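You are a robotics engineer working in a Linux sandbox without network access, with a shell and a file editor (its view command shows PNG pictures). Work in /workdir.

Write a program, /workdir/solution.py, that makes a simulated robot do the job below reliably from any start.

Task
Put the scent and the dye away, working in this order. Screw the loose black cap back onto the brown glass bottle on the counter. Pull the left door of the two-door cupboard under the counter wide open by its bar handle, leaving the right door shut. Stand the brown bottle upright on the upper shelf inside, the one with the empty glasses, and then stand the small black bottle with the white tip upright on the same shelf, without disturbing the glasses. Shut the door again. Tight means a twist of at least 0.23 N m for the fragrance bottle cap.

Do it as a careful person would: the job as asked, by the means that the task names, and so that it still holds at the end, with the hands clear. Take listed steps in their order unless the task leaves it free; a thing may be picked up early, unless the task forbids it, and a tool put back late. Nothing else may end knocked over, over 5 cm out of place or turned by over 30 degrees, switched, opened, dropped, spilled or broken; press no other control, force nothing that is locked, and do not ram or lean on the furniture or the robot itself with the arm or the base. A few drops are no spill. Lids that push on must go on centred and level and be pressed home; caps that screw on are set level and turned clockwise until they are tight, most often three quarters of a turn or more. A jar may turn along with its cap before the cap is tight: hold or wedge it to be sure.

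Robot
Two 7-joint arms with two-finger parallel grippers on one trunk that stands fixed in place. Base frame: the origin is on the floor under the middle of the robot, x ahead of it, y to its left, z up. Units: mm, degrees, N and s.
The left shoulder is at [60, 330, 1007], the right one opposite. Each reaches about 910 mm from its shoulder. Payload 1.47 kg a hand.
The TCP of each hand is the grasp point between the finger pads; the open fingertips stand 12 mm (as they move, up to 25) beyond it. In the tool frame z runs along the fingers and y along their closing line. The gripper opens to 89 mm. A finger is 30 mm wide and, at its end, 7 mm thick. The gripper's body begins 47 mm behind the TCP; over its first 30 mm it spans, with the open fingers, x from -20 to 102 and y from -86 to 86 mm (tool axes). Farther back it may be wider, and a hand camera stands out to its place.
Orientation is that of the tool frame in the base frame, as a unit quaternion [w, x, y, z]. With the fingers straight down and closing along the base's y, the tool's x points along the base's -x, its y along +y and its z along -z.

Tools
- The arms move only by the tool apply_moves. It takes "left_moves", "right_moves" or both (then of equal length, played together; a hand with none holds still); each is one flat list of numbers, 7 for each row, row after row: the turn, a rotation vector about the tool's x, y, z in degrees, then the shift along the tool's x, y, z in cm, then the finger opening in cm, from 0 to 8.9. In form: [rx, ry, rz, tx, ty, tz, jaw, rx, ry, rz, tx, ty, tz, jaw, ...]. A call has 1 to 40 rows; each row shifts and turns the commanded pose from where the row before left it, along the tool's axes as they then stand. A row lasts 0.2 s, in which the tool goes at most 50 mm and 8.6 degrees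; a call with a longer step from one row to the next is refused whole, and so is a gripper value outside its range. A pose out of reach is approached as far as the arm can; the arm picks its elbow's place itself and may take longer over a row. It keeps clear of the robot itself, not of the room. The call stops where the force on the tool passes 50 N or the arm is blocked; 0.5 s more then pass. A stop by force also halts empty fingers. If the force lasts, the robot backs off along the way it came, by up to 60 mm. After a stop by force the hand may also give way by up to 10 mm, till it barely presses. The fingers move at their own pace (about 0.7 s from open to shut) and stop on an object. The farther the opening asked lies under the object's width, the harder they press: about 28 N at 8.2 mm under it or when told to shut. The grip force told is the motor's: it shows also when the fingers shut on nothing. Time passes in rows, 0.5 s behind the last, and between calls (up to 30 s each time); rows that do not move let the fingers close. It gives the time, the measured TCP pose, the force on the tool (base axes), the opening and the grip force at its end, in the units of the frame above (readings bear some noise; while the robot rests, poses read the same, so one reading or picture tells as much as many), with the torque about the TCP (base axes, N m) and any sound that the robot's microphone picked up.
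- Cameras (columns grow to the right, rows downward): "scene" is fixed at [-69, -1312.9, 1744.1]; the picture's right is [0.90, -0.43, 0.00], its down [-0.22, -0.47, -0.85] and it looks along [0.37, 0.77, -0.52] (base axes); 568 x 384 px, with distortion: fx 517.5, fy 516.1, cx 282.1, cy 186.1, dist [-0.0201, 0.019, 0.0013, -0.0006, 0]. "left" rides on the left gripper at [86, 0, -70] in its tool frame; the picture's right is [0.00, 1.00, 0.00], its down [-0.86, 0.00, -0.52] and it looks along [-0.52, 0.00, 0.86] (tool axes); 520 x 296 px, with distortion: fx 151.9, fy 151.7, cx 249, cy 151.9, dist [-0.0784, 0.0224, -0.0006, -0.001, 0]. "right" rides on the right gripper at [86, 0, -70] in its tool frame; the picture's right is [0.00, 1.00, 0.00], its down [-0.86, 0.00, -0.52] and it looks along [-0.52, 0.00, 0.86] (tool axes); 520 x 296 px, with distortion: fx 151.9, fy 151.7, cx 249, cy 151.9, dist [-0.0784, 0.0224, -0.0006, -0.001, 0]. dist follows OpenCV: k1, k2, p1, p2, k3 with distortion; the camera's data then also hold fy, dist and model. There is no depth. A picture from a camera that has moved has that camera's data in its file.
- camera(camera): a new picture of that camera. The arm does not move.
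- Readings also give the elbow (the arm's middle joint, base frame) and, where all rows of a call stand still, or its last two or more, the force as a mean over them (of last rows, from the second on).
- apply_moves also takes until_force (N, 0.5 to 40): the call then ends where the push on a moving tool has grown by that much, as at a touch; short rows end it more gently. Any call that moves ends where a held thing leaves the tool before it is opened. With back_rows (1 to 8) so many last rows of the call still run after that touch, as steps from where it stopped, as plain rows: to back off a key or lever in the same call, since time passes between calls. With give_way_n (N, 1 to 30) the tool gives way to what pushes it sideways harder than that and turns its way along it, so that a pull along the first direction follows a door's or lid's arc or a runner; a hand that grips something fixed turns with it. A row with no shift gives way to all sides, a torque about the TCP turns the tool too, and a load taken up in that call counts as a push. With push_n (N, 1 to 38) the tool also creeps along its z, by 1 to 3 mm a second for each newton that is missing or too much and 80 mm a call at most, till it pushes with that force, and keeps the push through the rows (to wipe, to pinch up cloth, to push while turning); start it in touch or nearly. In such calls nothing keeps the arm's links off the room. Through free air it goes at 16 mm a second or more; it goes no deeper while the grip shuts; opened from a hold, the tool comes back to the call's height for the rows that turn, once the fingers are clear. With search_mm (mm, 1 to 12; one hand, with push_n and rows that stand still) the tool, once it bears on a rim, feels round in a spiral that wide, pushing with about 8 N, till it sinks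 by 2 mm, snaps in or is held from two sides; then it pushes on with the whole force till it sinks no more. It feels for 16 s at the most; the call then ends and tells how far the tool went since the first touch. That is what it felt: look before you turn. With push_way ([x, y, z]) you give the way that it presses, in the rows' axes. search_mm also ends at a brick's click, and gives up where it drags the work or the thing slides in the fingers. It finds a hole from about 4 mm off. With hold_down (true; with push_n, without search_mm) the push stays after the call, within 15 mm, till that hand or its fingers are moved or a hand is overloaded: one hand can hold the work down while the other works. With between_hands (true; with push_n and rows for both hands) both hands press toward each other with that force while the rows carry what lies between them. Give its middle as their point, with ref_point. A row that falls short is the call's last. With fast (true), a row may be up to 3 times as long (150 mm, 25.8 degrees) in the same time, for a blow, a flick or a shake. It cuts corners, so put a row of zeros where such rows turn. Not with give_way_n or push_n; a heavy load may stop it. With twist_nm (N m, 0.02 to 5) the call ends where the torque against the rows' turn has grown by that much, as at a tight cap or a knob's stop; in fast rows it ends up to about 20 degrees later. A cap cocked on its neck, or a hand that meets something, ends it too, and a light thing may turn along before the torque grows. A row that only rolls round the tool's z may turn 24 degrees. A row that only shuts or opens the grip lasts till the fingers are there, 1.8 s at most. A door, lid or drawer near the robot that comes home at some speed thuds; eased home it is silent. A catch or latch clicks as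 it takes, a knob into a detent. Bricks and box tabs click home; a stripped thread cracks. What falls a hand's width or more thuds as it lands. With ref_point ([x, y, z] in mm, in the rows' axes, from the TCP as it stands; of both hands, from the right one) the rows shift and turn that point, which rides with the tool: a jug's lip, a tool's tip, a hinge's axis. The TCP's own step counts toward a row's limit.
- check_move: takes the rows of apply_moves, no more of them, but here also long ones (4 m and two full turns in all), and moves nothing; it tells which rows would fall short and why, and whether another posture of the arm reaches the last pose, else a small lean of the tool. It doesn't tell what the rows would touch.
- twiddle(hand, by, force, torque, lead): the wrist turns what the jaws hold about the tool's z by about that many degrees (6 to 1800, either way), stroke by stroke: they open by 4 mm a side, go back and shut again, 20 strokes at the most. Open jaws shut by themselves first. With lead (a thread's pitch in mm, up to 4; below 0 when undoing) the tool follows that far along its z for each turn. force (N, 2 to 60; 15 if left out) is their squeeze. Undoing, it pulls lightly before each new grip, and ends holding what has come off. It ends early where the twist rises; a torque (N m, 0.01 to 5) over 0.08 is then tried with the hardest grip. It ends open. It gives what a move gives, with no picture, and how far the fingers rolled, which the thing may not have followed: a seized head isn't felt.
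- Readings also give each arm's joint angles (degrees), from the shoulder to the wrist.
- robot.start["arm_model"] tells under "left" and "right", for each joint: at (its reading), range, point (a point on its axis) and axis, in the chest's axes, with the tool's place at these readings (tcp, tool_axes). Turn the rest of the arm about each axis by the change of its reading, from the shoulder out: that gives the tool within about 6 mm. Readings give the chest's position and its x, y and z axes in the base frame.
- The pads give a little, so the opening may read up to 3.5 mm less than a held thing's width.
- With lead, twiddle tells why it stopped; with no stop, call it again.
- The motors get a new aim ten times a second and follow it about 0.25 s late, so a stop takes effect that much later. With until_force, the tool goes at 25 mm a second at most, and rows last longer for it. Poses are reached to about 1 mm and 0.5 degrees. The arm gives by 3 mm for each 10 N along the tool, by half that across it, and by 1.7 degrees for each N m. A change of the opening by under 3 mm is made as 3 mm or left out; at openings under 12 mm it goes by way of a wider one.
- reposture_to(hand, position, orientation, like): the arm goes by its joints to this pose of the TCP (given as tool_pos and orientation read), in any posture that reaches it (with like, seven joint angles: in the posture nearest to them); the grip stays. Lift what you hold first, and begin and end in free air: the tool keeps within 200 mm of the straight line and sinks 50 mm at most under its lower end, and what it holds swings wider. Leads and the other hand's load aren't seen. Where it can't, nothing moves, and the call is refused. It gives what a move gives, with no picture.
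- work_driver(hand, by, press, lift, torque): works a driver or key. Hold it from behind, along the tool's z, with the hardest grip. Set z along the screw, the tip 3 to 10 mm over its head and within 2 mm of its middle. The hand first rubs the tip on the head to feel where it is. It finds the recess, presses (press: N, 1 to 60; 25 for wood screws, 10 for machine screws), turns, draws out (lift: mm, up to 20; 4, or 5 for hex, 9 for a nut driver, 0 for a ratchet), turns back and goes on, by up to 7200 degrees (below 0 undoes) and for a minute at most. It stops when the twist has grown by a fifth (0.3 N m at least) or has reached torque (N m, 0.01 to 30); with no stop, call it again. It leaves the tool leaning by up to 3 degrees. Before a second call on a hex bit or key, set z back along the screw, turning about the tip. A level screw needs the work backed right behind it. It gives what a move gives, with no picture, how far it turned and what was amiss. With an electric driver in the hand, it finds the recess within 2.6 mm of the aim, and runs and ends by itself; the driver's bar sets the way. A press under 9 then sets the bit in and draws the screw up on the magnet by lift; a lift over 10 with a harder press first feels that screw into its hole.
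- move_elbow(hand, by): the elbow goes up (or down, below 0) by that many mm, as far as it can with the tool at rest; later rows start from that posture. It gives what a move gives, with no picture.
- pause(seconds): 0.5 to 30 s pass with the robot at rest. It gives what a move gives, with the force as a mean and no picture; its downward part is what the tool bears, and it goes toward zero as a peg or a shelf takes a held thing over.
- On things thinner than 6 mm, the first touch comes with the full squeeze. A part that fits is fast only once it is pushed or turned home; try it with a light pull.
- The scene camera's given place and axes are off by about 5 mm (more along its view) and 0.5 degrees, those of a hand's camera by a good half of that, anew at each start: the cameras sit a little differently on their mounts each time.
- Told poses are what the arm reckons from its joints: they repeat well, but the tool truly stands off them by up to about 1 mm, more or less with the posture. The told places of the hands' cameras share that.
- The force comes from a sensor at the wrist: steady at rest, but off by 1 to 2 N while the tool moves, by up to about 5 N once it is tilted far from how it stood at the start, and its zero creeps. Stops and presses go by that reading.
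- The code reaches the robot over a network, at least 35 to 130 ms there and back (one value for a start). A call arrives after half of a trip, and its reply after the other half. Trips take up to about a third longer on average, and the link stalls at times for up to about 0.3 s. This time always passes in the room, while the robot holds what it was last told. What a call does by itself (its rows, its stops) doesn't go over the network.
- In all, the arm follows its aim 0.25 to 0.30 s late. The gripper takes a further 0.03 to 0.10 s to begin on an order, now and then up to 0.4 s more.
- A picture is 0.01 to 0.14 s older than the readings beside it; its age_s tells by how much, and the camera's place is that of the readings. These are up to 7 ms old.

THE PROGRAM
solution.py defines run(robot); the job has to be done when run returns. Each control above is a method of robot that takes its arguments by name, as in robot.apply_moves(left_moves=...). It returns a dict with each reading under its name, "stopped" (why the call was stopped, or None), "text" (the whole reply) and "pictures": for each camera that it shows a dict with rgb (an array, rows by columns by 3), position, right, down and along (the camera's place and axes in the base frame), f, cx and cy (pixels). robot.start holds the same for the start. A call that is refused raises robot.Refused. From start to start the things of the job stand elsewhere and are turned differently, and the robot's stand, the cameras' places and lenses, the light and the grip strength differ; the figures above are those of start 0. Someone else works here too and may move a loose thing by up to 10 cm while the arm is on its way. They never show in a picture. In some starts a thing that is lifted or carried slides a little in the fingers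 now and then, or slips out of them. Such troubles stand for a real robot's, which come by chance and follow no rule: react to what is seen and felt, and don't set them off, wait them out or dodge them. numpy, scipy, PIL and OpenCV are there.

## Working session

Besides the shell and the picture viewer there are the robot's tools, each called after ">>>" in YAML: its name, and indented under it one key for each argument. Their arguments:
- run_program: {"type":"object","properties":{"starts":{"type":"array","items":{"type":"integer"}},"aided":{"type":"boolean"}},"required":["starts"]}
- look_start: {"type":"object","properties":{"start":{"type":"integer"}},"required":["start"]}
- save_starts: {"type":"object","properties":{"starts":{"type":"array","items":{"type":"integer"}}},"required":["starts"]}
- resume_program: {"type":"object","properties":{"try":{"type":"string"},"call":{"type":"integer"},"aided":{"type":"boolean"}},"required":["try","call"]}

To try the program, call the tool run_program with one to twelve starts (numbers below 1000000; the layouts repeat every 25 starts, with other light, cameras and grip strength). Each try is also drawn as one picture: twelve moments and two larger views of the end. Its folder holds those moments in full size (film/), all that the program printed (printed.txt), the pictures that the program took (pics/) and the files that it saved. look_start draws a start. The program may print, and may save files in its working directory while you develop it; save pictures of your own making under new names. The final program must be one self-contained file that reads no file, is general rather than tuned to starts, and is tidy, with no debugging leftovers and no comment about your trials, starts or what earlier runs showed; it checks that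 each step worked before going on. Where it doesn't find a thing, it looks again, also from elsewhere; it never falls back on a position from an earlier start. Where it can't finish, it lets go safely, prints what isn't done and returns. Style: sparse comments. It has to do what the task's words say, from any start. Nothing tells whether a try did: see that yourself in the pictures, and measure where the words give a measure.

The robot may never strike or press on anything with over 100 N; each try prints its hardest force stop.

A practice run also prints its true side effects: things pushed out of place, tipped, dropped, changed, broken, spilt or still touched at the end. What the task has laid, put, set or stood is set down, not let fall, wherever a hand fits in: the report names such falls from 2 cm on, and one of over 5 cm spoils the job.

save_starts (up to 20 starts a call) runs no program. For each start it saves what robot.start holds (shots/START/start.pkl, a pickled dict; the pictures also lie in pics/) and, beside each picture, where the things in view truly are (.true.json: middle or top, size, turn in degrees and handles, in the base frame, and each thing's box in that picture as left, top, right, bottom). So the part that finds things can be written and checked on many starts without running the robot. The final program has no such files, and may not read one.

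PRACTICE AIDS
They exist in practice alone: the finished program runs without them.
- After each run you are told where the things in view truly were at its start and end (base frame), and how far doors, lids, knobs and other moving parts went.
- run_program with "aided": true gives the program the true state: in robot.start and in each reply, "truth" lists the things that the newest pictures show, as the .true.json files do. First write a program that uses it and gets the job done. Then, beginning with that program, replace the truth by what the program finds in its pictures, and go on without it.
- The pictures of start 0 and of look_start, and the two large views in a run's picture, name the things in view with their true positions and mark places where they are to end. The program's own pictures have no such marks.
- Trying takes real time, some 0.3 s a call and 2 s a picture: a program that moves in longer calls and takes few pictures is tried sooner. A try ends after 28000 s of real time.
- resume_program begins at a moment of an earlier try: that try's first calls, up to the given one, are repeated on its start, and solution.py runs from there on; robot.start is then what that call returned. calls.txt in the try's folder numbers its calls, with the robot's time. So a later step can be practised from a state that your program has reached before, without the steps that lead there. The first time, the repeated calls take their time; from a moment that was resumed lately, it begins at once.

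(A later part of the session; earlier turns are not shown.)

```bash
cd /workdir; wc -l dev/src/*.py; cat dev/mk.sh; cat dev/src/a_model.py dev/src/b_plan.py
```

```text
  299 dev/src/a_model.py
  161 dev/src/b_plan.py
   91 dev/src/c_body.py
  297 dev/src/d_sight.py
  307 dev/src/e_work.py
  374 dev/src/f_job.py
 1529 total
#!/bin/bash
# usage: mk.sh [extra files]
cd /workdir; cat dev/src/*.py "$@" > solution.py; python3 -c "import runpy; runpy.run_path('solution.py')['run']" && wc -l solution.py; python3 -m pyflakes solution.py 2>/dev/null | head
"""Cap the scent bottle, open the cupboard, shelve scent and dye, shut the door (mm, degrees, N)."""
from collections import namedtuple

import cv2
import numpy as np
from scipy import ndimage, optimize
from scipy.sparse.csgraph import dijkstra
from scipy.spatial.transform import Rotation

HANDS = ('left', 'right')
UP = np.array([0., 0., 1.])

# Furniture measures. Cupboard frame: origin under the left door's hinge, u inward, v to the left.
TOP, SHELF, DECK = 910., 520., 740.
TOP_U, TOP_V, TOP_THICK = (-40., 588.), (-790., 510.), 40.
DOOR_WIDTH, DOOR_THICK = 385., 19.
BAR_U, BAR_V, RIGHT_BAR_V, BAR_Z = -38., -349., -422., (660., 832.)
DECK_X, DECK_Y = (-130., 161.), (-455., 455.)

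# Radius and height of the things and of their parts, and the balls (height, radius) that stand for them when held.
SIZE = {'bottle': (23.5, 104.), 'dye': (14., 95.), 'cap': (14., 18.)}
BULK = {'bottle': [(23.5, 70), (14, 104)], 'dye': [(14, 63), (10, 92)], 'cap': [(14, 18)]}
BALLS = {'bottle': [(28, 25), (55, 25), (88, 17)], 'dye': [(18, 15), (40, 15), (62, 15), (84, 12)], 'cap': [(12, 9)]}

# Arm hull as capsules: link, both ends from the shoulder with all joints at zero, radius.
HULL = [(0, (0, 0, -240), (0, 0, 0), 52), (0, (0, 50, 0), (0, 50, 0), 52),
        (1, (0, 80, 0), (0, 80, 125), 50), (1, (0, 40, 125), (0, 0, 125), 52), (1, (0, 0, 165), (0, 0, 200), 50),
        (2, (25, 20, 245), (52, 28, 293), 50), (2, (52, -15, 293), (52, -15, 293), 48),
        (3, (52, -62, 293), (-25, -60, 395), 46), (3, (-25, 0, 380), (-25, 0, 480), 47),
        (4, (-25, 0, 520), (-25, -55, 600), 42), (4, (-25, -52, 635), (-25, -52, 635), 41),
        (5, (-25, 0, 635), (-25, 32, 635), 42), (5, (-63, 22, 637), (-101, 0, 635), 44),
        (5, (-101, 0, 668), (-101, 0, 700), 42), (6, (-101, 0, 735), (-101, 0, 735), 44)]
PALM = [(0, y, -118, 37) for y in (-20, 20)] + [(0, y, -88, 32) for y in (-24, 0, 24)] + \
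       [(x, y, -59, 13) for x in (-10, 10) for y in (-36, -12, 12, 36)] + \
       [(-42, y, z, 16) for y in (-8, 8) for z in (-113, -90)] + [(92, 0, -78, 19), (68, 0, -98, 10), (50, 0, -111, 10)]
ARM_MARGIN, PALM_MARGIN = 10., 3.


class Trouble(Exception):
    """A step did not work out."""


def rot_z(angle):
    a = np.radians(np.asarray(angle, float))
    c, s, o = np.cos(a), np.sin(a), np.zeros_like(a)
    return np.stack([c, -s, o, s, c, o, o, o, o + 1], -1).reshape(a.shape + (3, 3))


def aim(yaw, pitch, roll=0.):
    """Tool axes pointing along yaw, pitch below level; the camera is on top at roll 0."""
    c, s = np.cos(np.radians(pitch)), np.sin(np.radians(pitch))
    return rot_z(yaw) @ np.array([[s, 0, c], [0, -1, 0], [c, 0, -s]]) @ rot_z(roll)


def bearing(v):
    return np.degrees(np.arctan2(v[1], v[0]))


def turn_between(R0, R1):
    """Rotation vectors (base axes, radians) that take R0 to R1."""
    E = R1 @ np.swapaxes(R0, -1, -2)
    v = np.stack([E[..., 2, 1] - E[..., 1, 2], E[..., 0, 2] - E[..., 2, 0], E[..., 1, 0] - E[..., 0, 1]], -1) / 2
    s = np.linalg.norm(v, axis=-1, keepdims=True)
    return v * np.arctan2(s, (np.trace(E, axis1=-2, axis2=-1)[..., None] - 1) / 2) / np.maximum(s, 1e-12)


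def between(a, b, n):
    """n poses from just after pose a up to pose b."""
    w = Rotation.from_matrix(b[1] @ a[1].T).as_rotvec()
    return [(a[0] + (b[0] - a[0]) * f, Rotation.from_rotvec(w * f).as_matrix() @ a[1]) for f in np.arange(1, n + 1) / n]


def spaced(poses, step, turn):
    """Poses along the given ones, from after the first on, with steps no longer than given."""
    out = []
    for a, b in zip(poses, poses[1:]):
        out += between(a, b, int(span(a, b, step, turn)) + 1)
    return out


def span(a, b, step, turn):
    return max(np.linalg.norm(b[0] - a[0]) / step, np.degrees(Rotation.from_matrix(b[1] @ a[1].T).magnitude()) / turn)


def thinned(poses):
    """The poses after the first, without those that one row can skip."""
    out = poses[:1]
    for pose, after in zip(poses[1:], poses[2:]):
        if span(out[-1], after, 45, 7) >= 1:
            out.append(pose)
    return out[1:] + poses[-1:]


def tip_reach(jaw):
    """How far the fingertips stand beyond the TCP."""
    return np.sqrt(55. ** 2 - ((jaw - 18) / 2) ** 2) - 30


def finger_balls(jaw):
    tip, half = tip_reach(jaw), jaw / 2
    side = [(x, half + dy, tip - dz, 7) for x in (-8, 8) for dy, dz in ((3, 7), (4, 19), (6, 31))]
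    side += [(0, half + 13, tip - 46, 13), (0, half + 28, tip - 62, 13), (0, half / 2 + 36, -74, 12)]
    return np.array(side + [(x, -y, z, r) for x, y, z, r in side])


def block(centre, yaw, half, z, radius=0., handle=False):
    """An upright box with rounded sides. The fingers may touch a handle."""
    return centre[0], centre[1], np.cos(np.radians(yaw)), np.sin(np.radians(yaw)), *half, *z, radius, handle


def post(foot, radius, height):
    return block(foot, 0, (0, 0), (foot[2], foot[2] + height), radius)


def distance_to(X, blocks):
    x, y, z = np.ascontiguousarray(np.moveaxis(X, -1, 0), np.float32)
    best = np.full(x.shape, 1e8, np.float32)
    for cx, cy, c, s, hx, hy, z0, z1, radius, _ in np.array(blocks, np.float32):
        dx, dy = x - cx, y - cy
        a, b = np.maximum(np.abs(dx * c + dy * s) - hx, 0), np.maximum(np.abs(dy * c - dx * s) - hy, 0)
        flat = np.maximum(np.sqrt(a * a + b * b) - radius, 0)
        best = np.minimum(best, flat ** 2 + np.maximum(np.maximum(z0 - z, z - z1), 0) ** 2)
    return np.sqrt(best)


class Cupboard:
    """The counter with its cupboard, placed by the left door's hinge and its inward direction."""

    def __init__(self, x, y, yaw):
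        self.hinge, self.yaw = np.array([x, y, 0.]), yaw

    def at(self, u, v, z, door=0.):
        return self.hinge + np.stack(np.broadcast_arrays(u, v, z), -1) @ rot_z(self.yaw - door).T

    def local(self, p):
        return (p - self.hinge) @ rot_z(self.yaw)

    def bears(self, p, margin):
        u, v, _ = self.local(p)
        return TOP_U[0] + margin < u < TOP_U[1] - margin and TOP_V[0] + margin < v < TOP_V[1] - margin

    def box(self, u, v, z, door=0., handle=False):
        return block(self.at(np.mean(u), np.mean(v), 0, door), self.yaw - door,
                     (np.ptp(u) / 2, np.ptp(v) / 2), z, 0., handle)

    def blocks(self, door):
        bar = (BAR_U - 6, 0)
        return [self.box(TOP_U, TOP_V, (TOP - TOP_THICK - 2, TOP)),
                self.box((DOOR_THICK, 590), (-20, 515), (0, 870)), self.box((-44, 20), (50, 515), (0, 830)),
                self.box((0, 590), (-785, -DOOR_WIDTH), (0, 870)),
                self.box(bar, (RIGHT_BAR_V - 6, RIGHT_BAR_V + 6), BAR_Z),
                self.box((30, 590), (-400, 0), (0, SHELF)), self.box((20, 590), (-400, 0), (848, 870)),
                self.box((215, 590), (-400, 0), (SHELF, SHELF + 100)),
                self.box((590, 900), (-2000, 900), (0, 2500)), self.box((-2000, 900), (515, 900), (0, 2500)),
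                self.box((330, 590), TOP_V, (1230, 1650)), self.box((-2000, 900), (-2000, -1100), (0, 1050)),
                self.box((0, DOOR_THICK), (-DOOR_WIDTH, 0), (150, 868), door),
                self.box(bar, (BAR_V - 6, BAR_V + 6), BAR_Z, door, handle=True),
                block((np.mean(DECK_X), 0), 0, (np.ptp(DECK_X) / 2, DECK_Y[1]), (680, DECK)),
                post((0, 0, 0), 110, 700), post((-100, 0, DECK), 45, 1000)]

    def widest(self, gap):
        """How far the door opens before it comes within gap of the robot's platform."""
        for door in np.arange(0, 90.1, .25):
            edge = self.at(np.array([0, DOOR_THICK, BAR_U - 6]), np.array([-DOOR_WIDTH, -DOOR_WIDTH, BAR_V]), 0, door)
            if ((edge[:, 0] < DECK_X[1] + gap) & (np.abs(edge[:, 1]) < DECK_Y[1] + gap)).any():
                break
        return door


class Arm:
    """Batch kinematics (joints in radians) and hull of one arm."""

    def __init__(self, model, chest):
        P, A = np.array(model['point'], float), np.array(model['axis'], float)
        A /= np.linalg.norm(A, axis=1)[:, None]
        tcp, T = np.array(model['tcp'], float), np.array(model['tool_axes'], float).T
        for i in range(7):
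            R = Rotation.from_rotvec(-np.radians(model['at'][i]) * A[i]).as_matrix()
            P[i + 1:], A[i + 1:] = (P[i + 1:] - P[i]) @ R.T + P[i], A[i + 1:] @ R.T
            tcp, T = R @ (tcp - P[i]) + P[i], R @ T
        self.points, self.axes = np.vstack([P, tcp]) + chest, A
        self.tool = Rotation.from_matrix(T).as_matrix()
        self.skew = np.array([np.cross(np.eye(3), a) for a in A])
        self.low, self.high = np.radians(np.array(model['range']).T)
        self.shoulder = self.points[0]
        self.hull = [[] for _ in range(7)]
        for link, a, b, r in HULL:
            for x in np.linspace(a, b, int(np.ceil(np.linalg.norm(np.subtract(a, b)) / r)) + 1):
                self.hull[link].append([*(x + self.shoulder - self.points[link]), r + ARM_MARGIN])

    def frames(self, q):
        q = np.atleast_2d(q)
        o, R = np.empty((len(q), 8, 3)), np.empty((len(q), 8, 3, 3))
        M, x = np.eye(3), self.shoulder
        for i, K in enumerate(self.skew):
            a = q[:, i, None, None]
            M = M @ (np.eye(3) + np.sin(a) * K + (1 - np.cos(a)) * (K @ K))
            o[:, i], R[:, i] = x, M
            x = x + M @ (self.points[i + 1] - self.points[i])
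        o[:, 7], R[:, 7] = x, M @ self.tool
        return o, R

    def poses(self, q):
        o, R = self.frames(q)
        return o[:, 7], R[:, 7]

    def jacobian(self, q):
        o, R = self.frames(q)
        w = np.einsum('nijk,ik->nij', R[:, :7], self.axes)
        return o[:, 7], R[:, 7], np.concatenate([np.cross(w, o[:, 7:] - o[:, :7]) / 300, w], 2)

    def solve(self, q, p, R, rounds, damping=1e-4):
        """Least joint motion to the poses, as the arm itself moves; gives joints and the miss in mm."""
        q = np.atleast_2d(q)
        for i in range(rounds + 1):
            x, M, J = self.jacobian(q)
            miss = np.concatenate([(p - x) / 300, turn_between(M, R)], 1)
            if i == rounds or np.abs(miss).max() < 2e-4:
                return q, np.linalg.norm(miss, axis=1) * 300
            d = (J @ np.linalg.solve(np.swapaxes(J, 1, 2) @ J + damping * np.eye(6), miss[..., None]))[..., 0]
            q = np.clip(q + d / np.maximum(1, np.abs(d).max(1, keepdims=True) / .6), self.low, self.high)

    def agility(self, q):
        J = self.jacobian(q)[2]
        return np.sqrt(np.abs(np.linalg.eigvalsh(np.swapaxes(J, 1, 2) @ J)[:, 0]))

    def slack(self, q):
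        return np.degrees(np.minimum(q - self.low, self.high - q).min(-1))


class Space:
    """One arm with its jaw opening and load among blocks and the other arm's balls."""

    def __init__(self, arm, jaw, blocks, other=None, load=None):
        self.arm, self.other, self.load = arm, other, load
        self.fixed, self.handles = [b for b in blocks if not b[-1]], [b for b in blocks if b[-1]]
        fingers = finger_balls(jaw)
        self.hand = np.vstack([np.array(PALM) + (0, 0, 0, PALM_MARGIN), fingers] + ([load.balls()] if load else []))
        self.parts = [np.array(h) for h in arm.hull] + [self.hand]
        self.link = np.concatenate([[i] * len(part) for i, part in enumerate(self.parts)])
        self.radius = np.concatenate([part[:, 3] for part in self.parts])
        self.first_palm = len(self.link) - len(self.hand)
        self.first_finger = self.first_palm + len(PALM)

    def centres(self, q):
        o, R = self.arm.frames(q)
        return np.concatenate([o[:, i, None] + part[:, :3] @ np.swapaxes(R[:, i], 1, 2)
                               for i, part in enumerate(self.parts)], 1)

    def balls(self, q):
        return np.c_[self.centres(q)[0], self.radius]

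    def outer_gaps(self, X, first):
        """Gaps of the balls from number first on, with centres X, to all that is not this arm."""
        d = distance_to(X, self.fixed)
        if self.handles:
            n = self.first_finger - first
            d[:, :n] = np.minimum(d[:, :n], distance_to(X[:, :n], self.handles))
        if self.other is not None:
            B = self.other.astype(np.float32)
            flat = X.reshape(-1, 3).astype(np.float32)
            near = ((flat > (B[:, :3] - B[:, 3:]).min(0) - 130) & (flat < (B[:, :3] + B[:, 3:]).max(0) + 130)).all(1)
            x = flat[near]
            square = (x * x).sum(1)[:, None] - 2 * x @ B[:, :3].T + (B[:, :3] ** 2).sum(1)
            apart = np.full(len(flat), 1e3, np.float32)
            apart[near] = (np.sqrt(np.abs(square)) - B[:, 3]).min(1)
            d = np.minimum(d, apart.reshape(d.shape))
        return d - self.radius[first:]

    def hand_gap(self, p, R):
        return self.outer_gaps(p[:, None] + self.hand[:, :3] @ np.swapaxes(R, 1, 2), self.first_palm).min(1)

    def gaps(self, q):
        """Smallest gap of links, palm and fingers with load, for each posture."""
        X = self.centres(q)
        first = np.argmax(self.link == 1)
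        d = self.outer_gaps(X[:, first:], first)
        out = np.minimum.reduceat(d, [0, self.first_palm - first, self.first_finger - first], 1)
        X = X.astype(np.float32)
        for link, below in ((4, 1), (5, 2), (6, 3), (7, 4)):
            a, b = self.link == link, self.link <= below
            A, B = X[:, a], X[:, b]
            square = (A * A).sum(2)[:, :, None] - 2 * A @ np.swapaxes(B, 1, 2) + (B * B).sum(2)[:, None]
            own = (np.sqrt(np.abs(square)) - self.radius[a, None] - self.radius[b]).min((1, 2))
            out[:, 0] = np.minimum(out[:, 0], own + ARM_MARGIN)
        return out


class Load:
    """A held thing: its foot and its up direction in the tool's axes."""

    def __init__(self, name, foot, up):
        self.name, self.foot, self.up = name, foot, up

    def balls(self):
        return np.array([[*(self.foot + self.up * z), r] for z, r in BALLS[self.name]])

    def lean(self, R):
        return np.degrees(np.arccos(np.clip((R @ self.up)[..., 2], -1, 1)))


RNG = np.random.default_rng(1)
SEED_RANGE = np.radians([[-110, -60, -110, 30, -170, -80, -160], [110, 90, 110, 160, 170, 140, 160]])
JOINT_WEIGHT = np.array([1.5, 1.5, 1.2, 1.2, .8, .8, .5])


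def hardship(arm, q, gaps):
    """Penalty terms per posture for nearness to things, to joint limits and to singularities."""
    return np.c_[np.exp(-gaps / (25, 15, 12)) * (1.5, 1, 1), np.exp(-arm.slack(q) / 12), 2 * np.exp(-arm.agility(q) / .05)]


def drive(spaces, P, R, q):
    """Take each posture along its tool path; gives the numbers, joints and hardship of those that stay clear."""
    arm = spaces[0].arm
    rows, Q, worst = np.arange(len(q)), q[:, None], np.zeros((len(q), 5))
    for t, space in enumerate(spaces):
        q, miss = arm.solve(Q[:, -1], P[rows, t], R[rows, t], 5)
        gaps = space.gaps(q)
        ok = (miss < 1) & (arm.slack(q) > 3) & (np.abs(q - Q[:, -1]).max(1) < .7) & (gaps.min(1) > 0)
        worst = np.maximum(worst, hardship(arm, q, gaps))
        rows, Q, worst = rows[ok], np.concatenate([Q, q[:, None]], 1)[ok], worst[ok]
        if not len(rows):
            break
    return rows, Q[:, 1:], worst.sum(1)


def leads(start, p, R, height):
    """Tool paths from the pose start to each of the poses p, R that arch toward the height."""
    f = np.linspace(0, 1, 19)[1:, None]
    share = f * f * (3 - 2 * f)
    arch = 3 * f * (1 - f) * ((1 - f) * max(height - start[0][2], 0) + f * np.maximum(height - p[:, None, 2:], 0))
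    turns = Rotation.from_matrix(R @ start[1].T).as_rotvec()[:, None] * share
    return (start[0] + (p[:, None] - start[0]) * share + arch * UP,
            Rotation.from_rotvec(turns.reshape(-1, 3)).as_matrix().reshape(len(p), -1, 3, 3) @ start[1])


def options(spaces, paths, extra, near, travel, tries=2400, keep=240):
    """Rank ways to run one of the tool paths (lists of poses, one space for each pose) from the posture near.

    Gives (cost, path number, joints along it, tool poses that lead there or None), cheapest first."""
    arm = spaces[0].arm
    P, R = np.array([[p for p, _ in path] for path in paths]), np.array([[r for _, r in path] for path in paths])
    extra = np.broadcast_to(extra, len(paths))
    alive = np.flatnonzero(np.linalg.norm(P - 247 * R[..., 2] - arm.shoulder, axis=2).max(1) < 725)
    for t, space in enumerate(spaces):
        if len(alive):
            alive = alive[space.hand_gap(P[alive, t], R[alive, t]) > 0]
    if not len(alive):
        return []
    found = []

    def effort(q):
        return .15 * np.linalg.norm((q - near) * JOINT_WEIGHT, axis=-1)

    def add(q, which, surcharge, lead):
        rows, Q, cost = drive(spaces, P[which], R[which], q)
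        found.extend((c + effort(way[0]) + extra[which[i]] + surcharge[i], which[i], way, lead(i))
                     for c, i, way in zip(cost, rows, Q))

    which = np.resize(RNG.permutation(alive), min(tries, 60 * len(alive)))
    q, miss = arm.solve(RNG.uniform(*SEED_RANGE, (len(which), 7)), P[which, 0], R[which, 0], 18, 1e-3)
    ok = (miss < 3) & (arm.slack(q) > 3)
    q, which = q[ok], which[ok]
    if len(q):
        gaps = spaces[0].gaps(q)
        guess = hardship(arm, q, gaps).sum(1) + effort(q) + extra[which] + RNG.uniform(0, .7, len(q))
        order = [i for i in np.argsort(guess) if gaps[i].min() > 0]
        for first in range(0, len(order), keep):
            part = order[first:first + keep]
            add(q[part], which[part], np.full(len(part), 1.), lambda i: None)
            if len(found) > keep // 3:
                break

    promise = extra + 20 + RNG.uniform(0, .5, len(paths))
    for cost, i, _, _ in found:
        promise[i] = min(promise[i], cost)
    which = alive[np.argsort(promise[alive])[:keep // 2]]
    start = [part[0] for part in arm.poses(near)]
    for number, height in enumerate((0, TOP + 220, TOP + 450)):
        X, M = leads(start, P[which, 0], R[which, 0], height)
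        rows, Q, cost = drive([travel] * X.shape[1], X, M, np.tile(near, (len(which), 1)))
        if len(rows):
            add(Q[:, -1], which[rows], .3 * cost + .1 * number, lambda i: list(zip(X[rows[i]], M[rows[i]])))
            which = np.delete(which, rows[cost < 1.5])
        if not len(which):
            break
    return sorted(found, key=lambda option: option[0])


def rehearse(space, q, poses):
    """The joints with which the arm runs along the poses from the posture q, or None if it would not stay clear."""
    arm, path = space.arm, [q]
    for p, R in spaced([[part[0] for part in arm.poses(q)]] + list(poses), 20, 6):
        q, miss = arm.solve(path[-1], p, R, 4)
        if miss[0] > 2:
            return None
        path.append(q[0])
    gaps = space.gaps(np.array(path))
    return path if (gaps > np.minimum(gaps[0] - 2, 0)).all() else None


def line(q0, q1, step=.05):
    return np.linspace(q0, q1, int(np.linalg.norm((q1 - q0) * JOINT_WEIGHT) / step) + 2)


def route(space, q0, q1, lean=28.):
    """A clear joint path from q0 to q1 that keeps a load upright, or None (two random trees, then short cuts)."""
    arm, load = space.arm, space.load
    ends = np.array([q0, q1])
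    end_gaps = space.gaps(ends)
    if load:
        lean = max(lean, load.lean(arm.poses(ends)[1]).max() + 3)

    def apart(a, b):
        return np.linalg.norm((a[:, None] - b) * JOINT_WEIGHT, axis=2)

    def clear(q):
        need = np.minimum(wanted, (np.minimum(end_gaps, wanted) - 2 + 40 * apart(q, ends)[..., None]).min(1))
        ok = (space.gaps(q) > need).all(1) & (arm.slack(q) > min(2, arm.slack(ends).min() - .5))
        return ok & (load.lean(arm.poses(q)[1]) < lean) if load else ok

    def levelled(q):
        p, R = arm.poses(q)
        axis = np.cross(R @ load.up, UP)
        axis *= (np.radians(load.lean(R)) / np.maximum(np.linalg.norm(axis, axis=1), 1e-9))[:, None]
        return arm.solve(q, p, Rotation.from_rotvec(axis).as_matrix() @ R, 4, 1e-2)[0]

    def grown(tree, goals):
        nearest = apart(goals, tree[0]).argmin(1)
        way = goals - tree[0][nearest]
        way *= .06 / np.maximum(np.linalg.norm(way * JOINT_WEIGHT, axis=1, keepdims=True), .36)
        steps = tree[0][nearest, None] + way[:, None] * np.arange(1, 7)[:, None]
        free = np.cumprod(clear(steps.reshape(-1, 7)).reshape(-1, 6), 1).sum(1)
        return np.vstack([tree[0], steps[free > 1, free[free > 1] - 1]]), np.r_[tree[1], nearest[free > 1]]

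    def branch(tree, i):
        return [tree[0][i]] + (branch(tree, tree[1][i]) if i else [])

    def shortened(path):
        for _ in range(60):
            i, j = np.sort(RNG.choice(len(path), 2, replace=False))
            cut = line(path[i], path[j])
            if len(cut) < j - i and clear(cut).all():
                path = np.vstack([path[:i], cut, path[j + 1:]])
        return path

    for wanted, rounds in ((22, 14), (10, 30)):
        trees, tried = [(ends[:1], [0]), (ends[1:], [0])], set()
        for _ in range(rounds):
            distance = apart(trees[0][0], trees[1][0])
            pairs = [(i, distance[i].argmin()) for i in np.argsort(distance.min(1))]
            for i, j in [pair for pair in pairs if pair not in tried][:3]:
                tried.add((i, j))
                if clear(line(trees[0][0][i], trees[1][0][j])).all():
                    stops = branch(trees[0], i)[::-1] + branch(trees[1], j)
                    return shortened(np.vstack([q0] + [line(a, b)[1:] for a, b in zip(stops, stops[1:])]))
            nodes = np.vstack([tree[0] for tree in trees])
            goals = nodes[RNG.integers(len(nodes), size=30)] + RNG.normal(0, .5, (30, 7)) * RNG.uniform(.2, 1.3, (30, 1))
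            trees = [grown(tree, levelled(goals) if load else goals) for tree in trees]
    return None
```

```bash
cd /workdir; cat dev/src/c_body.py dev/src/d_sight.py
```

```text
class Body:
    """The robot's two arms: readings, moves and pictures."""

    def __init__(self, robot):
        self.robot, self.now = robot, robot.start
        chest = np.array(self.now['chest position'], float)
        self.arms = {hand: Arm(self.now['arm_model'][hand], chest) for hand in HANDS}
        self.jaw = {hand: min(self.width(hand), 89.) for hand in HANDS}

    def call(self, tool, **arguments):
        try:
            self.now = getattr(self.robot, tool)(**arguments)
        except self.robot.Refused as refusal:
            raise Trouble(f'{tool} was refused ({refusal})')
        return self.now['stopped']

    def pose(self, hand):
        w, x, y, z = self.now[hand + '_orientation']
        return np.array(self.now[hand + '_tool_pos'], float), Rotation.from_quat([x, y, z, w]).as_matrix()

    def joints(self, hand):
        return np.radians(self.now[hand + '_joint angles'])

    def force(self, hand):
        return np.array(self.now[hand + '_force'], float)

    def torque(self, hand):
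        return np.array(self.now[hand + '_wrist_torque'], float)

    def width(self, hand):
        return self.now[hand + '_gripper_width']

    def rows(self, hand, rows, **feel):
        """Play rows of turn (degrees) and shift (mm) in the tool's axes; gives why it stopped, if it did."""
        rows = np.array(rows, float)
        rows = np.c_[rows[:, :3], rows[:, 3:] / 10, np.full(len(rows), self.jaw[hand] / 10)]
        for first in range(0, len(rows), 40):
            if self.call('apply_moves', **{hand + '_moves': rows[first:first + 40].ravel().tolist()}, **feel):
                break
        return self.now['stopped']

    def move(self, hand, poses, step=30., turn=7., **feel):
        way = [self.pose(hand)] + spaced([self.pose(hand)] + list(poses), step, turn)
        return self.rows(hand, [[*Rotation.from_matrix(R0.T @ R1).as_rotvec(degrees=True), *(R0.T @ (p1 - p0))]
                                for (p0, R0), (p1, R1) in zip(way, way[1:])], **feel)

    def shift(self, hand, by, step=30., **feel):
        p, R = self.pose(hand)
        return self.move(hand, [(p + by, R)], step, **feel)

    def grip(self, hand, jaw):
        self.jaw[hand] = float(np.clip(jaw, 0, 89))
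        self.rows(hand, np.zeros((1, 6)))
        return self.width(hand)

    def rest(self, seconds=.5):
        self.call('pause', seconds=seconds)

    def follow(self, hand, path, space):
        """Take the arm along a joint path: by rows where its own posture stays near, else by its joints."""
        arm = self.arms[hand]
        P, R = arm.poses(path)
        needed = np.minimum(space.gaps(path), 20) - 6
        at = 0
        while at < len(path) - 1 or np.abs(self.joints(hand) - path[-1]).max() > np.radians(4):
            q, ahead = self.joints(hand), []
            for i in range(at + 1, len(path)):
                q, miss = arm.solve(q, P[i], R[i], 3)
                if miss[0] > 1 or np.abs(q - path[i]).max() > np.radians(9) or arm.agility(q)[0] < .04:
                    break
                ahead.append(q[0])
            count = np.argmin(np.r_[(space.gaps(np.array(ahead)) > needed[at + 1:][:len(ahead)]).all(1), 0]) if ahead else 0
            if count > 2 or 0 < count == len(path) - 1 - at:
                stopped = self.move(hand, zip(P[at + 1:at + 1 + count], R[at + 1:]), 45, 8)
                at += count
            else:
                last = at == len(path) - 1
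                near = np.abs(path[at + 1:] - self.joints(hand)).max(1) < np.radians(13)
                at = min(at + max(np.argmin(np.r_[near, 0]), 1), len(path) - 1)
                x, y, z, w = Rotation.from_matrix(R[at]).as_quat()
                stopped = self.call('reposture_to', hand=hand, position=P[at].tolist(), orientation=[w, x, y, z],
                                    like=np.degrees(path[at]).tolist())
                if last and not stopped:
                    break
            if stopped:
                raise Trouble(f'the {hand} arm was stopped ({stopped})')
            if np.abs(self.joints(hand) - path[at]).max() > np.radians(20):
                return False
        return True


# Looks of the things from the foot up: height, radius, and how the part below counts as dark low, dark high, white.
PROFILE = {'bottle': [(0, 22, 0, 0, 0), (9, 23, 1, 0, 0), (50, 23, .25, 0, 0), (62, 23, .3, 1, 0), (80, 10, .3, 1, 0),
                      (94, 10, 0, .7, 0), (95, 13, 0, 0, 0), (106, 13, 0, 0, 0)],
           'dye': [(0, 13.5, 0, 0, 0), (17, 14, 1, 0, 0), (43, 14, .06, .06, 0), (63, 14, 0, 1, 0), (64, 11, 0, 1, 0),
                   (82, 10, 0, 0, 1), (95, 2, 0, 0, 1)],
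           'cap': [(0, 14, 0, 0, 0), (17, 14, 1, 1, 0)]}
CHANCE_FIT = {'bottle': .15, 'dye': .22, 'cap': .47}
DEEPEST = 390.  # no hand reaches farther in over the counter
CIRCLE = rot_z(np.arange(0, 360, 15))[:, :, 0]


def ramp(x, zero, one):
    return np.clip((x - zero) / (one - zero), 0, 1)


def peak_of(score):
    """Row and column of the highest value, to a fraction of a cell."""
    at = np.array(np.unravel_index(np.argmax(score), score.shape))
    fine = at.astype(float)
    for axis, step in enumerate(np.eye(score.ndim, dtype=int)):
        if 0 < at[axis] < score.shape[axis] - 1:
            a, b, c = (score[tuple(at + k * step)] for k in (-1, 0, 1))
            fine[axis] += (c - a) / (2 * (2 * b - a - c) + 1e-9)
    return fine


class View:
    """A picture with its camera; `free` marks the pixels that the robot (given as balls) leaves free."""

    def __init__(self, data, balls):
        self.rgb = np.asarray(data['rgb'], np.float32)
        self.at = np.array(data['position'], float)
        self.axes = np.array([data['right'], data['down'], data['along']], float)
        self.lens = np.array([[data['f'], 0, data['cx']], [0, data.get('fy', data['f']), data['cy']], [0, 0, 1.]])
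        self.warp = np.array(data.get('dist', np.zeros(5)), float)
        self.size = self.rgb.shape[1::-1]
        w, h = self.size[0] // 2, self.size[1] // 2
        self.sight = self.rays(np.stack(np.meshgrid(np.arange(w), np.arange(h)), -1) * 2 + .5).astype(np.float32)
        free = np.ones((h, w), np.uint8)
        for *centre, r in balls:
            to = np.array(centre) - self.at
            r += 2.5 + .008 * np.linalg.norm(to)
            if to @ to > (r + 25) ** 2:
                free[self.sight @ to.astype(np.float32) > np.sqrt(to @ to - r * r)] = 0
        self.free = self.enlarged(cv2.morphologyEx(free, cv2.MORPH_OPEN, np.ones((5, 5), np.uint8)))

    def enlarged(self, half):
        return cv2.resize(half.astype(np.float32), self.size, interpolation=cv2.INTER_NEAREST)

    def rays(self, pixels):
        flat = cv2.undistortPointsIter(np.reshape(pixels, (-1, 1, 2)).astype(float), self.lens, self.warp, None, None,
                                       (3, 20, 1e-6))[:, 0]
        way = np.c_[flat, np.ones(len(flat))] @ self.axes
        return (way / np.linalg.norm(way, axis=1)[:, None]).reshape(np.shape(pixels)[:-1] + (3,))

    def on_plane(self, rays, z):
        return self.at + rays * ((z - self.at[2]) / np.minimum(rays[..., 2:], -1e-3))

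    def project(self, X):
        c = (X - self.at) @ self.axes.T
        x, y = (np.clip(c[..., i] / np.maximum(c[..., 2], 1e-3), -2.6, 2.6) for i in (0, 1))
        k1, k2, p1, p2, k3 = self.warp
        r = x * x + y * y
        g = np.maximum(1 + r * (k1 + r * (k2 + r * k3)), .7)
        bent = np.stack([x * g + 2 * p1 * x * y + p2 * (r + 2 * x * x), y * g + p1 * (r + 2 * y * y) + 2 * p2 * x * y], -1)
        return bent * self.lens.diagonal()[:2] + self.lens[:2, 2]

    def sample(self, image, X):
        """The image's values at the points X (rows by columns by 3); zero outside the picture."""
        return cv2.remap(image, self.project(X).astype(np.float32), None, cv2.INTER_LINEAR)

    def warmth(self):
        """About 1 on wood and 0 on grey or white, whatever the colour of the light."""
        red, _, blue = np.moveaxis(cv2.GaussianBlur(self.rgb, (0, 0), .8), 2, 0)
        lit = (self.free > 0) & (red > np.percentile(red, 40)) & (red < 250)
        warm = red - blue * np.percentile(red[lit] / (blue[lit] + 1), 12)
        return warm / max(np.percentile(warm[lit], 92), 8)

    def region(self, cupboard, z, u, v):
        """Free pixels that look at a level rectangle of the cupboard's frame."""
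        p = cupboard.local(self.on_plane(self.sight, z))
        return self.free * self.enlarged((p[..., 0] > u[0]) & (p[..., 0] < u[1]) & (p[..., 1] > v[0]) & (p[..., 1] < v[1])) > 0

    def shades(self, ground):
        """How brown, how black, how much darker and how white each pixel is, against the ground pixels' colour."""
        ratio = self.rgb / np.maximum(np.median(self.rgb[ground], 0), 1)
        glare = cv2.medianBlur(np.where(ground, np.clip(ratio[..., 1], 1, 2.5) * 100, 100).astype(np.uint8), 31) / np.float32(100)
        red, green, blue = np.moveaxis(ratio, 2, 0) / glare
        reddish = ramp((red - green) / (red + green + .15), .06, .2)
        brown = ramp(green, .7, .4) * (.25 + .75 * reddish)
        white = ramp(blue / (red + .01), 1.02, 1.12) * ramp(green, .5, .7)
        return brown, ramp(green, .66, .4) * (1 - reddish), ramp(green, .8, .45), white

    def drawn(self, name, foot):
        """The thing's picture in four layers (dark low, dark high, white, all) and the corner of this cut-out."""
        rings = self.project(np.array([foot + z * UP + r * CIRCLE for z, r, *_ in PROFILE[name]]))
        corner = np.floor(rings.min((0, 1))).astype(int) - 8
        w, h = np.minimum(np.ceil(rings.max((0, 1))).astype(int) + 9 - corner, 400)
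        layers = np.zeros((3 * h, 3 * w, 4), np.float32)
        for a, b, (_, _, *shade) in zip(rings, rings[1:], PROFILE[name][1:]):
            outline = cv2.convexHull(np.round((np.vstack([a, b]) - corner) * 3 + 1).astype(np.int32))
            cv2.fillConvexPoly(layers, outline, (*shade, 1))
        return cv2.split(cv2.resize(layers, (w, h), interpolation=cv2.INTER_AREA)), corner

    def hiding(self, name, foot):
        """The pixels that a thing takes up."""
        layers, corner = self.drawn(name, foot)
        return cv2.dilate(cv2.warpAffine(layers[3], np.c_[np.eye(2), corner], self.size), np.ones((3, 3))) > .2

    def match(self, name, foot, dark, dim, white, free):
        """Fit a thing that stands about at foot to the shades; gives how well it fits (0 to 1) and its foot."""
        middle = SIZE[name][1] * .4 * UP
        for spread in (1., .3, .1):
            if np.linalg.norm(foot + middle - self.at) < 60 or not self.shows(foot + middle):
                return 0., foot
            (low, high, tip, inside), corner = self.drawn(name, foot)
            rim = int(np.clip(np.sqrt(inside.sum()) / 6, 4 if name == 'cap' else 3, 6))
            light = tip + cv2.dilate(inside, cv2.getStructuringElement(cv2.MORPH_ELLIPSE, (2 * rim + 1,) * 2)) - inside
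            play = int(spread * max(inside.shape) / 2) + 2

            def mean(image, part):
                cut = cv2.warpAffine(image, np.c_[np.eye(2), play - corner], np.add(part.shape[::-1], 2 * play))
                return cv2.matchTemplate(cut, part / (part.sum() + 1e-3), cv2.TM_CCORR)

            parts = [(dark, low), (dark, high), (white, tip)]
            weights = [min(part.sum() / inside.sum(), .15) for _, part in parts]
            score = np.prod([(np.abs(mean(shade * free, part)) / np.maximum(mean(free, part), .8)) ** (weight / sum(weights))
                             for (shade, part), weight in zip(parts, weights) if weight], 0)
            score -= mean(dim * free, light) + np.maximum(.75 - mean(free, light), 0)
            pixel = self.project(foot + middle) + peak_of(score)[::-1] - play
            foot = self.on_plane(self.rays(pixel), foot[2] + middle[2]) - middle
        return float(score.max()), foot

    def shows(self, points):
        pixels = self.project(points)
        return bool((pixels > 0).all() and (pixels < self.size).all())

    def sightings(self, names, cupboard, expected=()):
        """For each of the things, the places on the counter where this view shows it, as (fit, foot)."""
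        ground = self.region(cupboard, TOP, TOP_U, TOP_V)
        if ground.sum() < 1500:
            return {name: [] for name in names}
        brown, black, dim, white = self.shades(ground)
        found, free = {}, self.free
        for name in (name for name in PROFILE if name in names):
            dark = brown if name == 'bottle' else black
            _, _, stats, centres = cv2.connectedComponentsWithStats(((dark * free > .5) & ground).astype(np.uint8))
            blobs = [i for i in 1 + np.argsort(-stats[1:, 4])[:12] if stats[i, 4] > 4]
            lift = SIZE[name][1] * .35
            feet = [self.on_plane(self.rays(centres[i]), TOP + lift) - lift * UP for i in blobs]
            fits = []
            for foot in feet + ([expected[name]] if name in expected else []):
                fit, foot = self.match(name, foot, dark, dim if name == 'cap' else (dim + dark) / 2, white, free)
                fit += .17 * (name in expected and np.linalg.norm(foot - expected[name]) < 25)
                if fit > CHANCE_FIT[name] and cupboard.bears(foot, 0) and cupboard.local(foot)[0] < DEEPEST:
                    fits.append((fit, foot))
            found[name] = sorted(fits, key=lambda f: -f[0])
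            if fits and found[name][0][0] > CHANCE_FIT[name] + .14:
                free = free * ~self.hiding(name, found[name][0][1])
        return found


def find_cupboard(views):
    """Lay the counter top over the wood seen in the views, then fit its edges; None if it is not there."""
    warmth = [view.warmth() for view in views]
    cells = np.arange(-1800, 1801, 15.)
    grid = np.stack([*np.meshgrid(cells, cells, indexing='ij'), np.full((len(cells),) * 2, TOP - 5)], -1)
    seen = [view.sample(view.free, grid) for view in views]
    wood = sum((ramp(view.sample(warm, grid), .35, .7) - .5) * free for view, warm, free in zip(views, warmth, seen))
    wood = wood / np.maximum(sum(seen), 1)
    box = np.array([np.ptp(TOP_V), np.ptp(TOP_U)]) // 30 * 2 + 1
    best = (0,)
    for yaw in range(-88, 89, 2):
        turned = cv2.warpAffine(wood, cv2.getRotationMatrix2D(((len(cells) - 1) / 2,) * 2, -yaw, 1), wood.shape)
        inner, outer = (cv2.boxFilter(turned, -1, tuple(map(int, box + k)), normalize=False, borderType=0) for k in (0, 12))
        score = np.where(cells[:, None] > 0, 2 * inner - outer, 0)
        i, j = np.unravel_index(np.argmax(score), score.shape)
        best = max(best, (score[i, j], yaw, cells[i], cells[j]))
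    if best[0] < .12 * box.prod():
        return None
    pose = np.array([*(rot_z(best[1]) @ (best[2] - np.mean(TOP_U), best[3] - np.mean(TOP_V), 0))[:2], best[1]])
    for play in (130, 60, 45):
        points, outward, trust = map(np.concatenate, zip(*(
            counter_edge(view, warm, Cupboard(*pose), play) for view, warm in zip(views, warmth))))
        if len(points) < 15:
            return None
        edge = np.where(outward > 0, (TOP_U[1], TOP_V[1], 0), (TOP_U[0], TOP_V[0], 0))

        def misses(x):
            return np.r_[((Cupboard(*x).local(points) - edge) * outward).sum(1) * trust, (x - pose) / 200]

        pose = optimize.least_squares(misses, pose, loss='soft_l1' if play > 100 else 'cauchy', x_scale=(1, 1, .1)).x
    return Cupboard(*pose)


def counter_edge(view, warmth, cupboard, play):
    """Points where the wood ends, with the outward way (cupboard frame) of their side and the trust in them."""
    found = []
    across = np.linspace(-play, play, 101)
    for axis, side in ((0, 0), (1, 0), (1, 1), (0, 1)):
        limits, out = (TOP_U, TOP_V), np.eye(3)[axis] * (2 * side - 1)
        along = np.arange(limits[1 - axis][0] + 20, 170 if axis and side else limits[1 - axis][1] - 40, 12 if axis else 20)
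        faces = side == 0 and cupboard.local(view.at)[axis] < limits[axis][0]
        P = np.outer(along, np.eye(3)[1 - axis]) + np.eye(3)[axis] * limits[axis][side] + UP * (TOP - TOP_THICK * faces)
        X = cupboard.at(*np.moveaxis(P[:, None] + across[:, None] * out, -1, 0))
        level = view.sample(warmth, X)
        if side:  # the walls shade the wood beside them
            light = view.sample(view.rgb[..., 0], X) + 1
            level *= np.median(light[:, :20], 1, keepdims=True) / light
        for x, w, free in zip(X, level, view.sample(view.free, X).min(1)):
            inner, outer = np.median(w[:20]), np.median(w[-20:])
            if free > .99 and inner - outer > .3:
                point = x[np.argmax(np.cumsum(w - (inner + outer) / 2))] + (x[1] - x[0]) / 2
                way = point - view.at
                slant = abs(way[2]) / np.hypot(way[2], way @ rot_z(cupboard.yaw) @ out)
                found.append((point, out, slant / (2 + .007 * np.linalg.norm(way))))
    return [np.reshape([f[i] for f in found], shape) for i, shape in enumerate(((-1, 3), (-1, 3), (-1,)))]


def find_things(views, cupboard, names):
    """The feet of those things on the counter that the views agree on."""
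    sightings = [view.sightings(names, cupboard) for view in views]
    things = {}
    for name in names:
        best = .08
        for _, foot in (sighting for seen in sightings for sighting in seen[name]):
            support, feet = 0., []
            for view, seen in zip(views, sightings):
                near = [(fit, other) for fit, other in seen[name] if np.linalg.norm(other - foot) < 45]
                if near:
                    support += near[0][0] - CHANCE_FIT[name]
                    feet.append((near[0][1], near[0][0] / np.linalg.norm(foot - view.at) ** 2))
                elif view.sample(view.free, foot + 10 * UP + 25 * CIRCLE[None]).min() > .5:
                    support -= .12
            if support > best:
                best, things[name] = support, np.average([f for f, _ in feet], 0, [w for _, w in feet])
    return things


def find_clutter(views, cupboard, things):
    """Blocks for all else on the counter: the space through which no view sees bare wood."""
    u, v, levels = np.arange(0, 540, 10.), np.arange(-760, 470, 10.), (8, 35, 65, 100, 160)
    bare, taken = np.zeros((2, len(levels) - 1, len(u), len(v)), bool)
    for view in views:
        ground = view.region(cupboard, TOP, TOP_U, TOP_V)
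        if ground.sum() < 1500:
            continue
        light = cv2.GaussianBlur(view.rgb[..., 0], (0, 0), .8) + 1
        tint = view.warmth() / light
        around = cv2.medianBlur(np.where(ground, light - 1, np.median(light[ground])).astype(np.uint8), 61)
        odd = (tint < .72 * np.median(tint[ground])) | (light < .8 * around)
        mine = sum((view.hiding(name, foot) for name, foot in things.items() if view.shows(foot)), np.zeros(odd.shape))
        free = view.free * (cv2.dilate(mine, np.ones((11, 11))) == 0)
        for i, z in enumerate(levels[:-1]):
            X = cupboard.at(u[:, None], v, TOP + z)
            bare[i] |= view.sample(view.free * ~odd, X) > .9
            taken[i] |= view.sample(free * odd, X) > .5
    solid = taken & ~bare
    count, labels = cv2.connectedComponents(cv2.morphologyEx(solid[0].astype(np.uint8), cv2.MORPH_OPEN, np.ones((3, 3))))
    blocks = []
    for cells in (labels == k for k in range(1, count)):
        i, j = np.nonzero(cells)
        centre, size, yaw = cv2.minAreaRect(np.c_[u[i], v[j]].astype(np.float32))
        top = levels[np.argmin([(level & cells).sum() > .15 * len(i) for level in solid] + [False])]
        blocks.append(block(cupboard.at(*centre, 0), cupboard.yaw + yaw, np.array(size) / 2, (TOP, TOP + top), 15))
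    return blocks


def upright_lines(view, feet, z, offsets):
    """Brightness beside upright lines, by line, piece of height and offset across the view; and which pieces show."""
    to = feet[:, :2] - view.at[:2]
    across = np.c_[to[:, 1], -to[:, 0], np.zeros(len(to))] / np.linalg.norm(to, axis=1)[:, None]
    X = feet[:, None, None] + np.linspace(*z, 24)[:, None, None] * UP + np.array(offsets)[:, None] * across[:, None, None]
    X = X.reshape(len(feet), -1, 3)
    light, free = (view.sample(image, X).reshape(len(feet), 4, 6, -1) for image in (np.log(view.rgb.mean(2) + 10), view.free))
    return light.mean(2), free.min((2, 3)) > .9


def bar_fit(view, feet):
    """How clearly both sides of an upright bar handle show at each of the feet."""
    light, shown = upright_lines(view, feet, (BAR_Z[0] + 6, BAR_Z[1] - 6), (-7.6, -4.4, 4.4, 7.6))
    sides = (np.minimum(np.abs(light[..., 1::2] - light[..., ::2]), .4) * shown[..., None]).sum(1)
    return np.sqrt(sides.prod(1)) / np.maximum(shown.sum(1), 2)


def find_handles(view, cupboard):
    """The cupboard moved sideways till both bars and the gap between the shut doors lie as seen, or None."""
    shifts = np.arange(-80, 80, .5)
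    left, right, gap = (cupboard.at(u, v + shifts, 0) for u, v in ((BAR_U, BAR_V), (BAR_U, RIGHT_BAR_V), (0, -DOOR_WIDTH)))
    light, shown = upright_lines(view, gap, (560, 850), (-4, 0, 4))
    crack = (np.clip(light[..., ::2].min(2) - light[..., 1], 0, .3) * shown).sum(1) / np.maximum(shown.sum(1), 2)
    score = sum(ndimage.gaussian_filter1d(part, 3) for part in (bar_fit(view, left), bar_fit(view, right), crack))
    if score.max() < .15:
        return None
    return Cupboard(*cupboard.at(0, shifts[np.argmax(score)], 0)[:2], cupboard.yaw)
```

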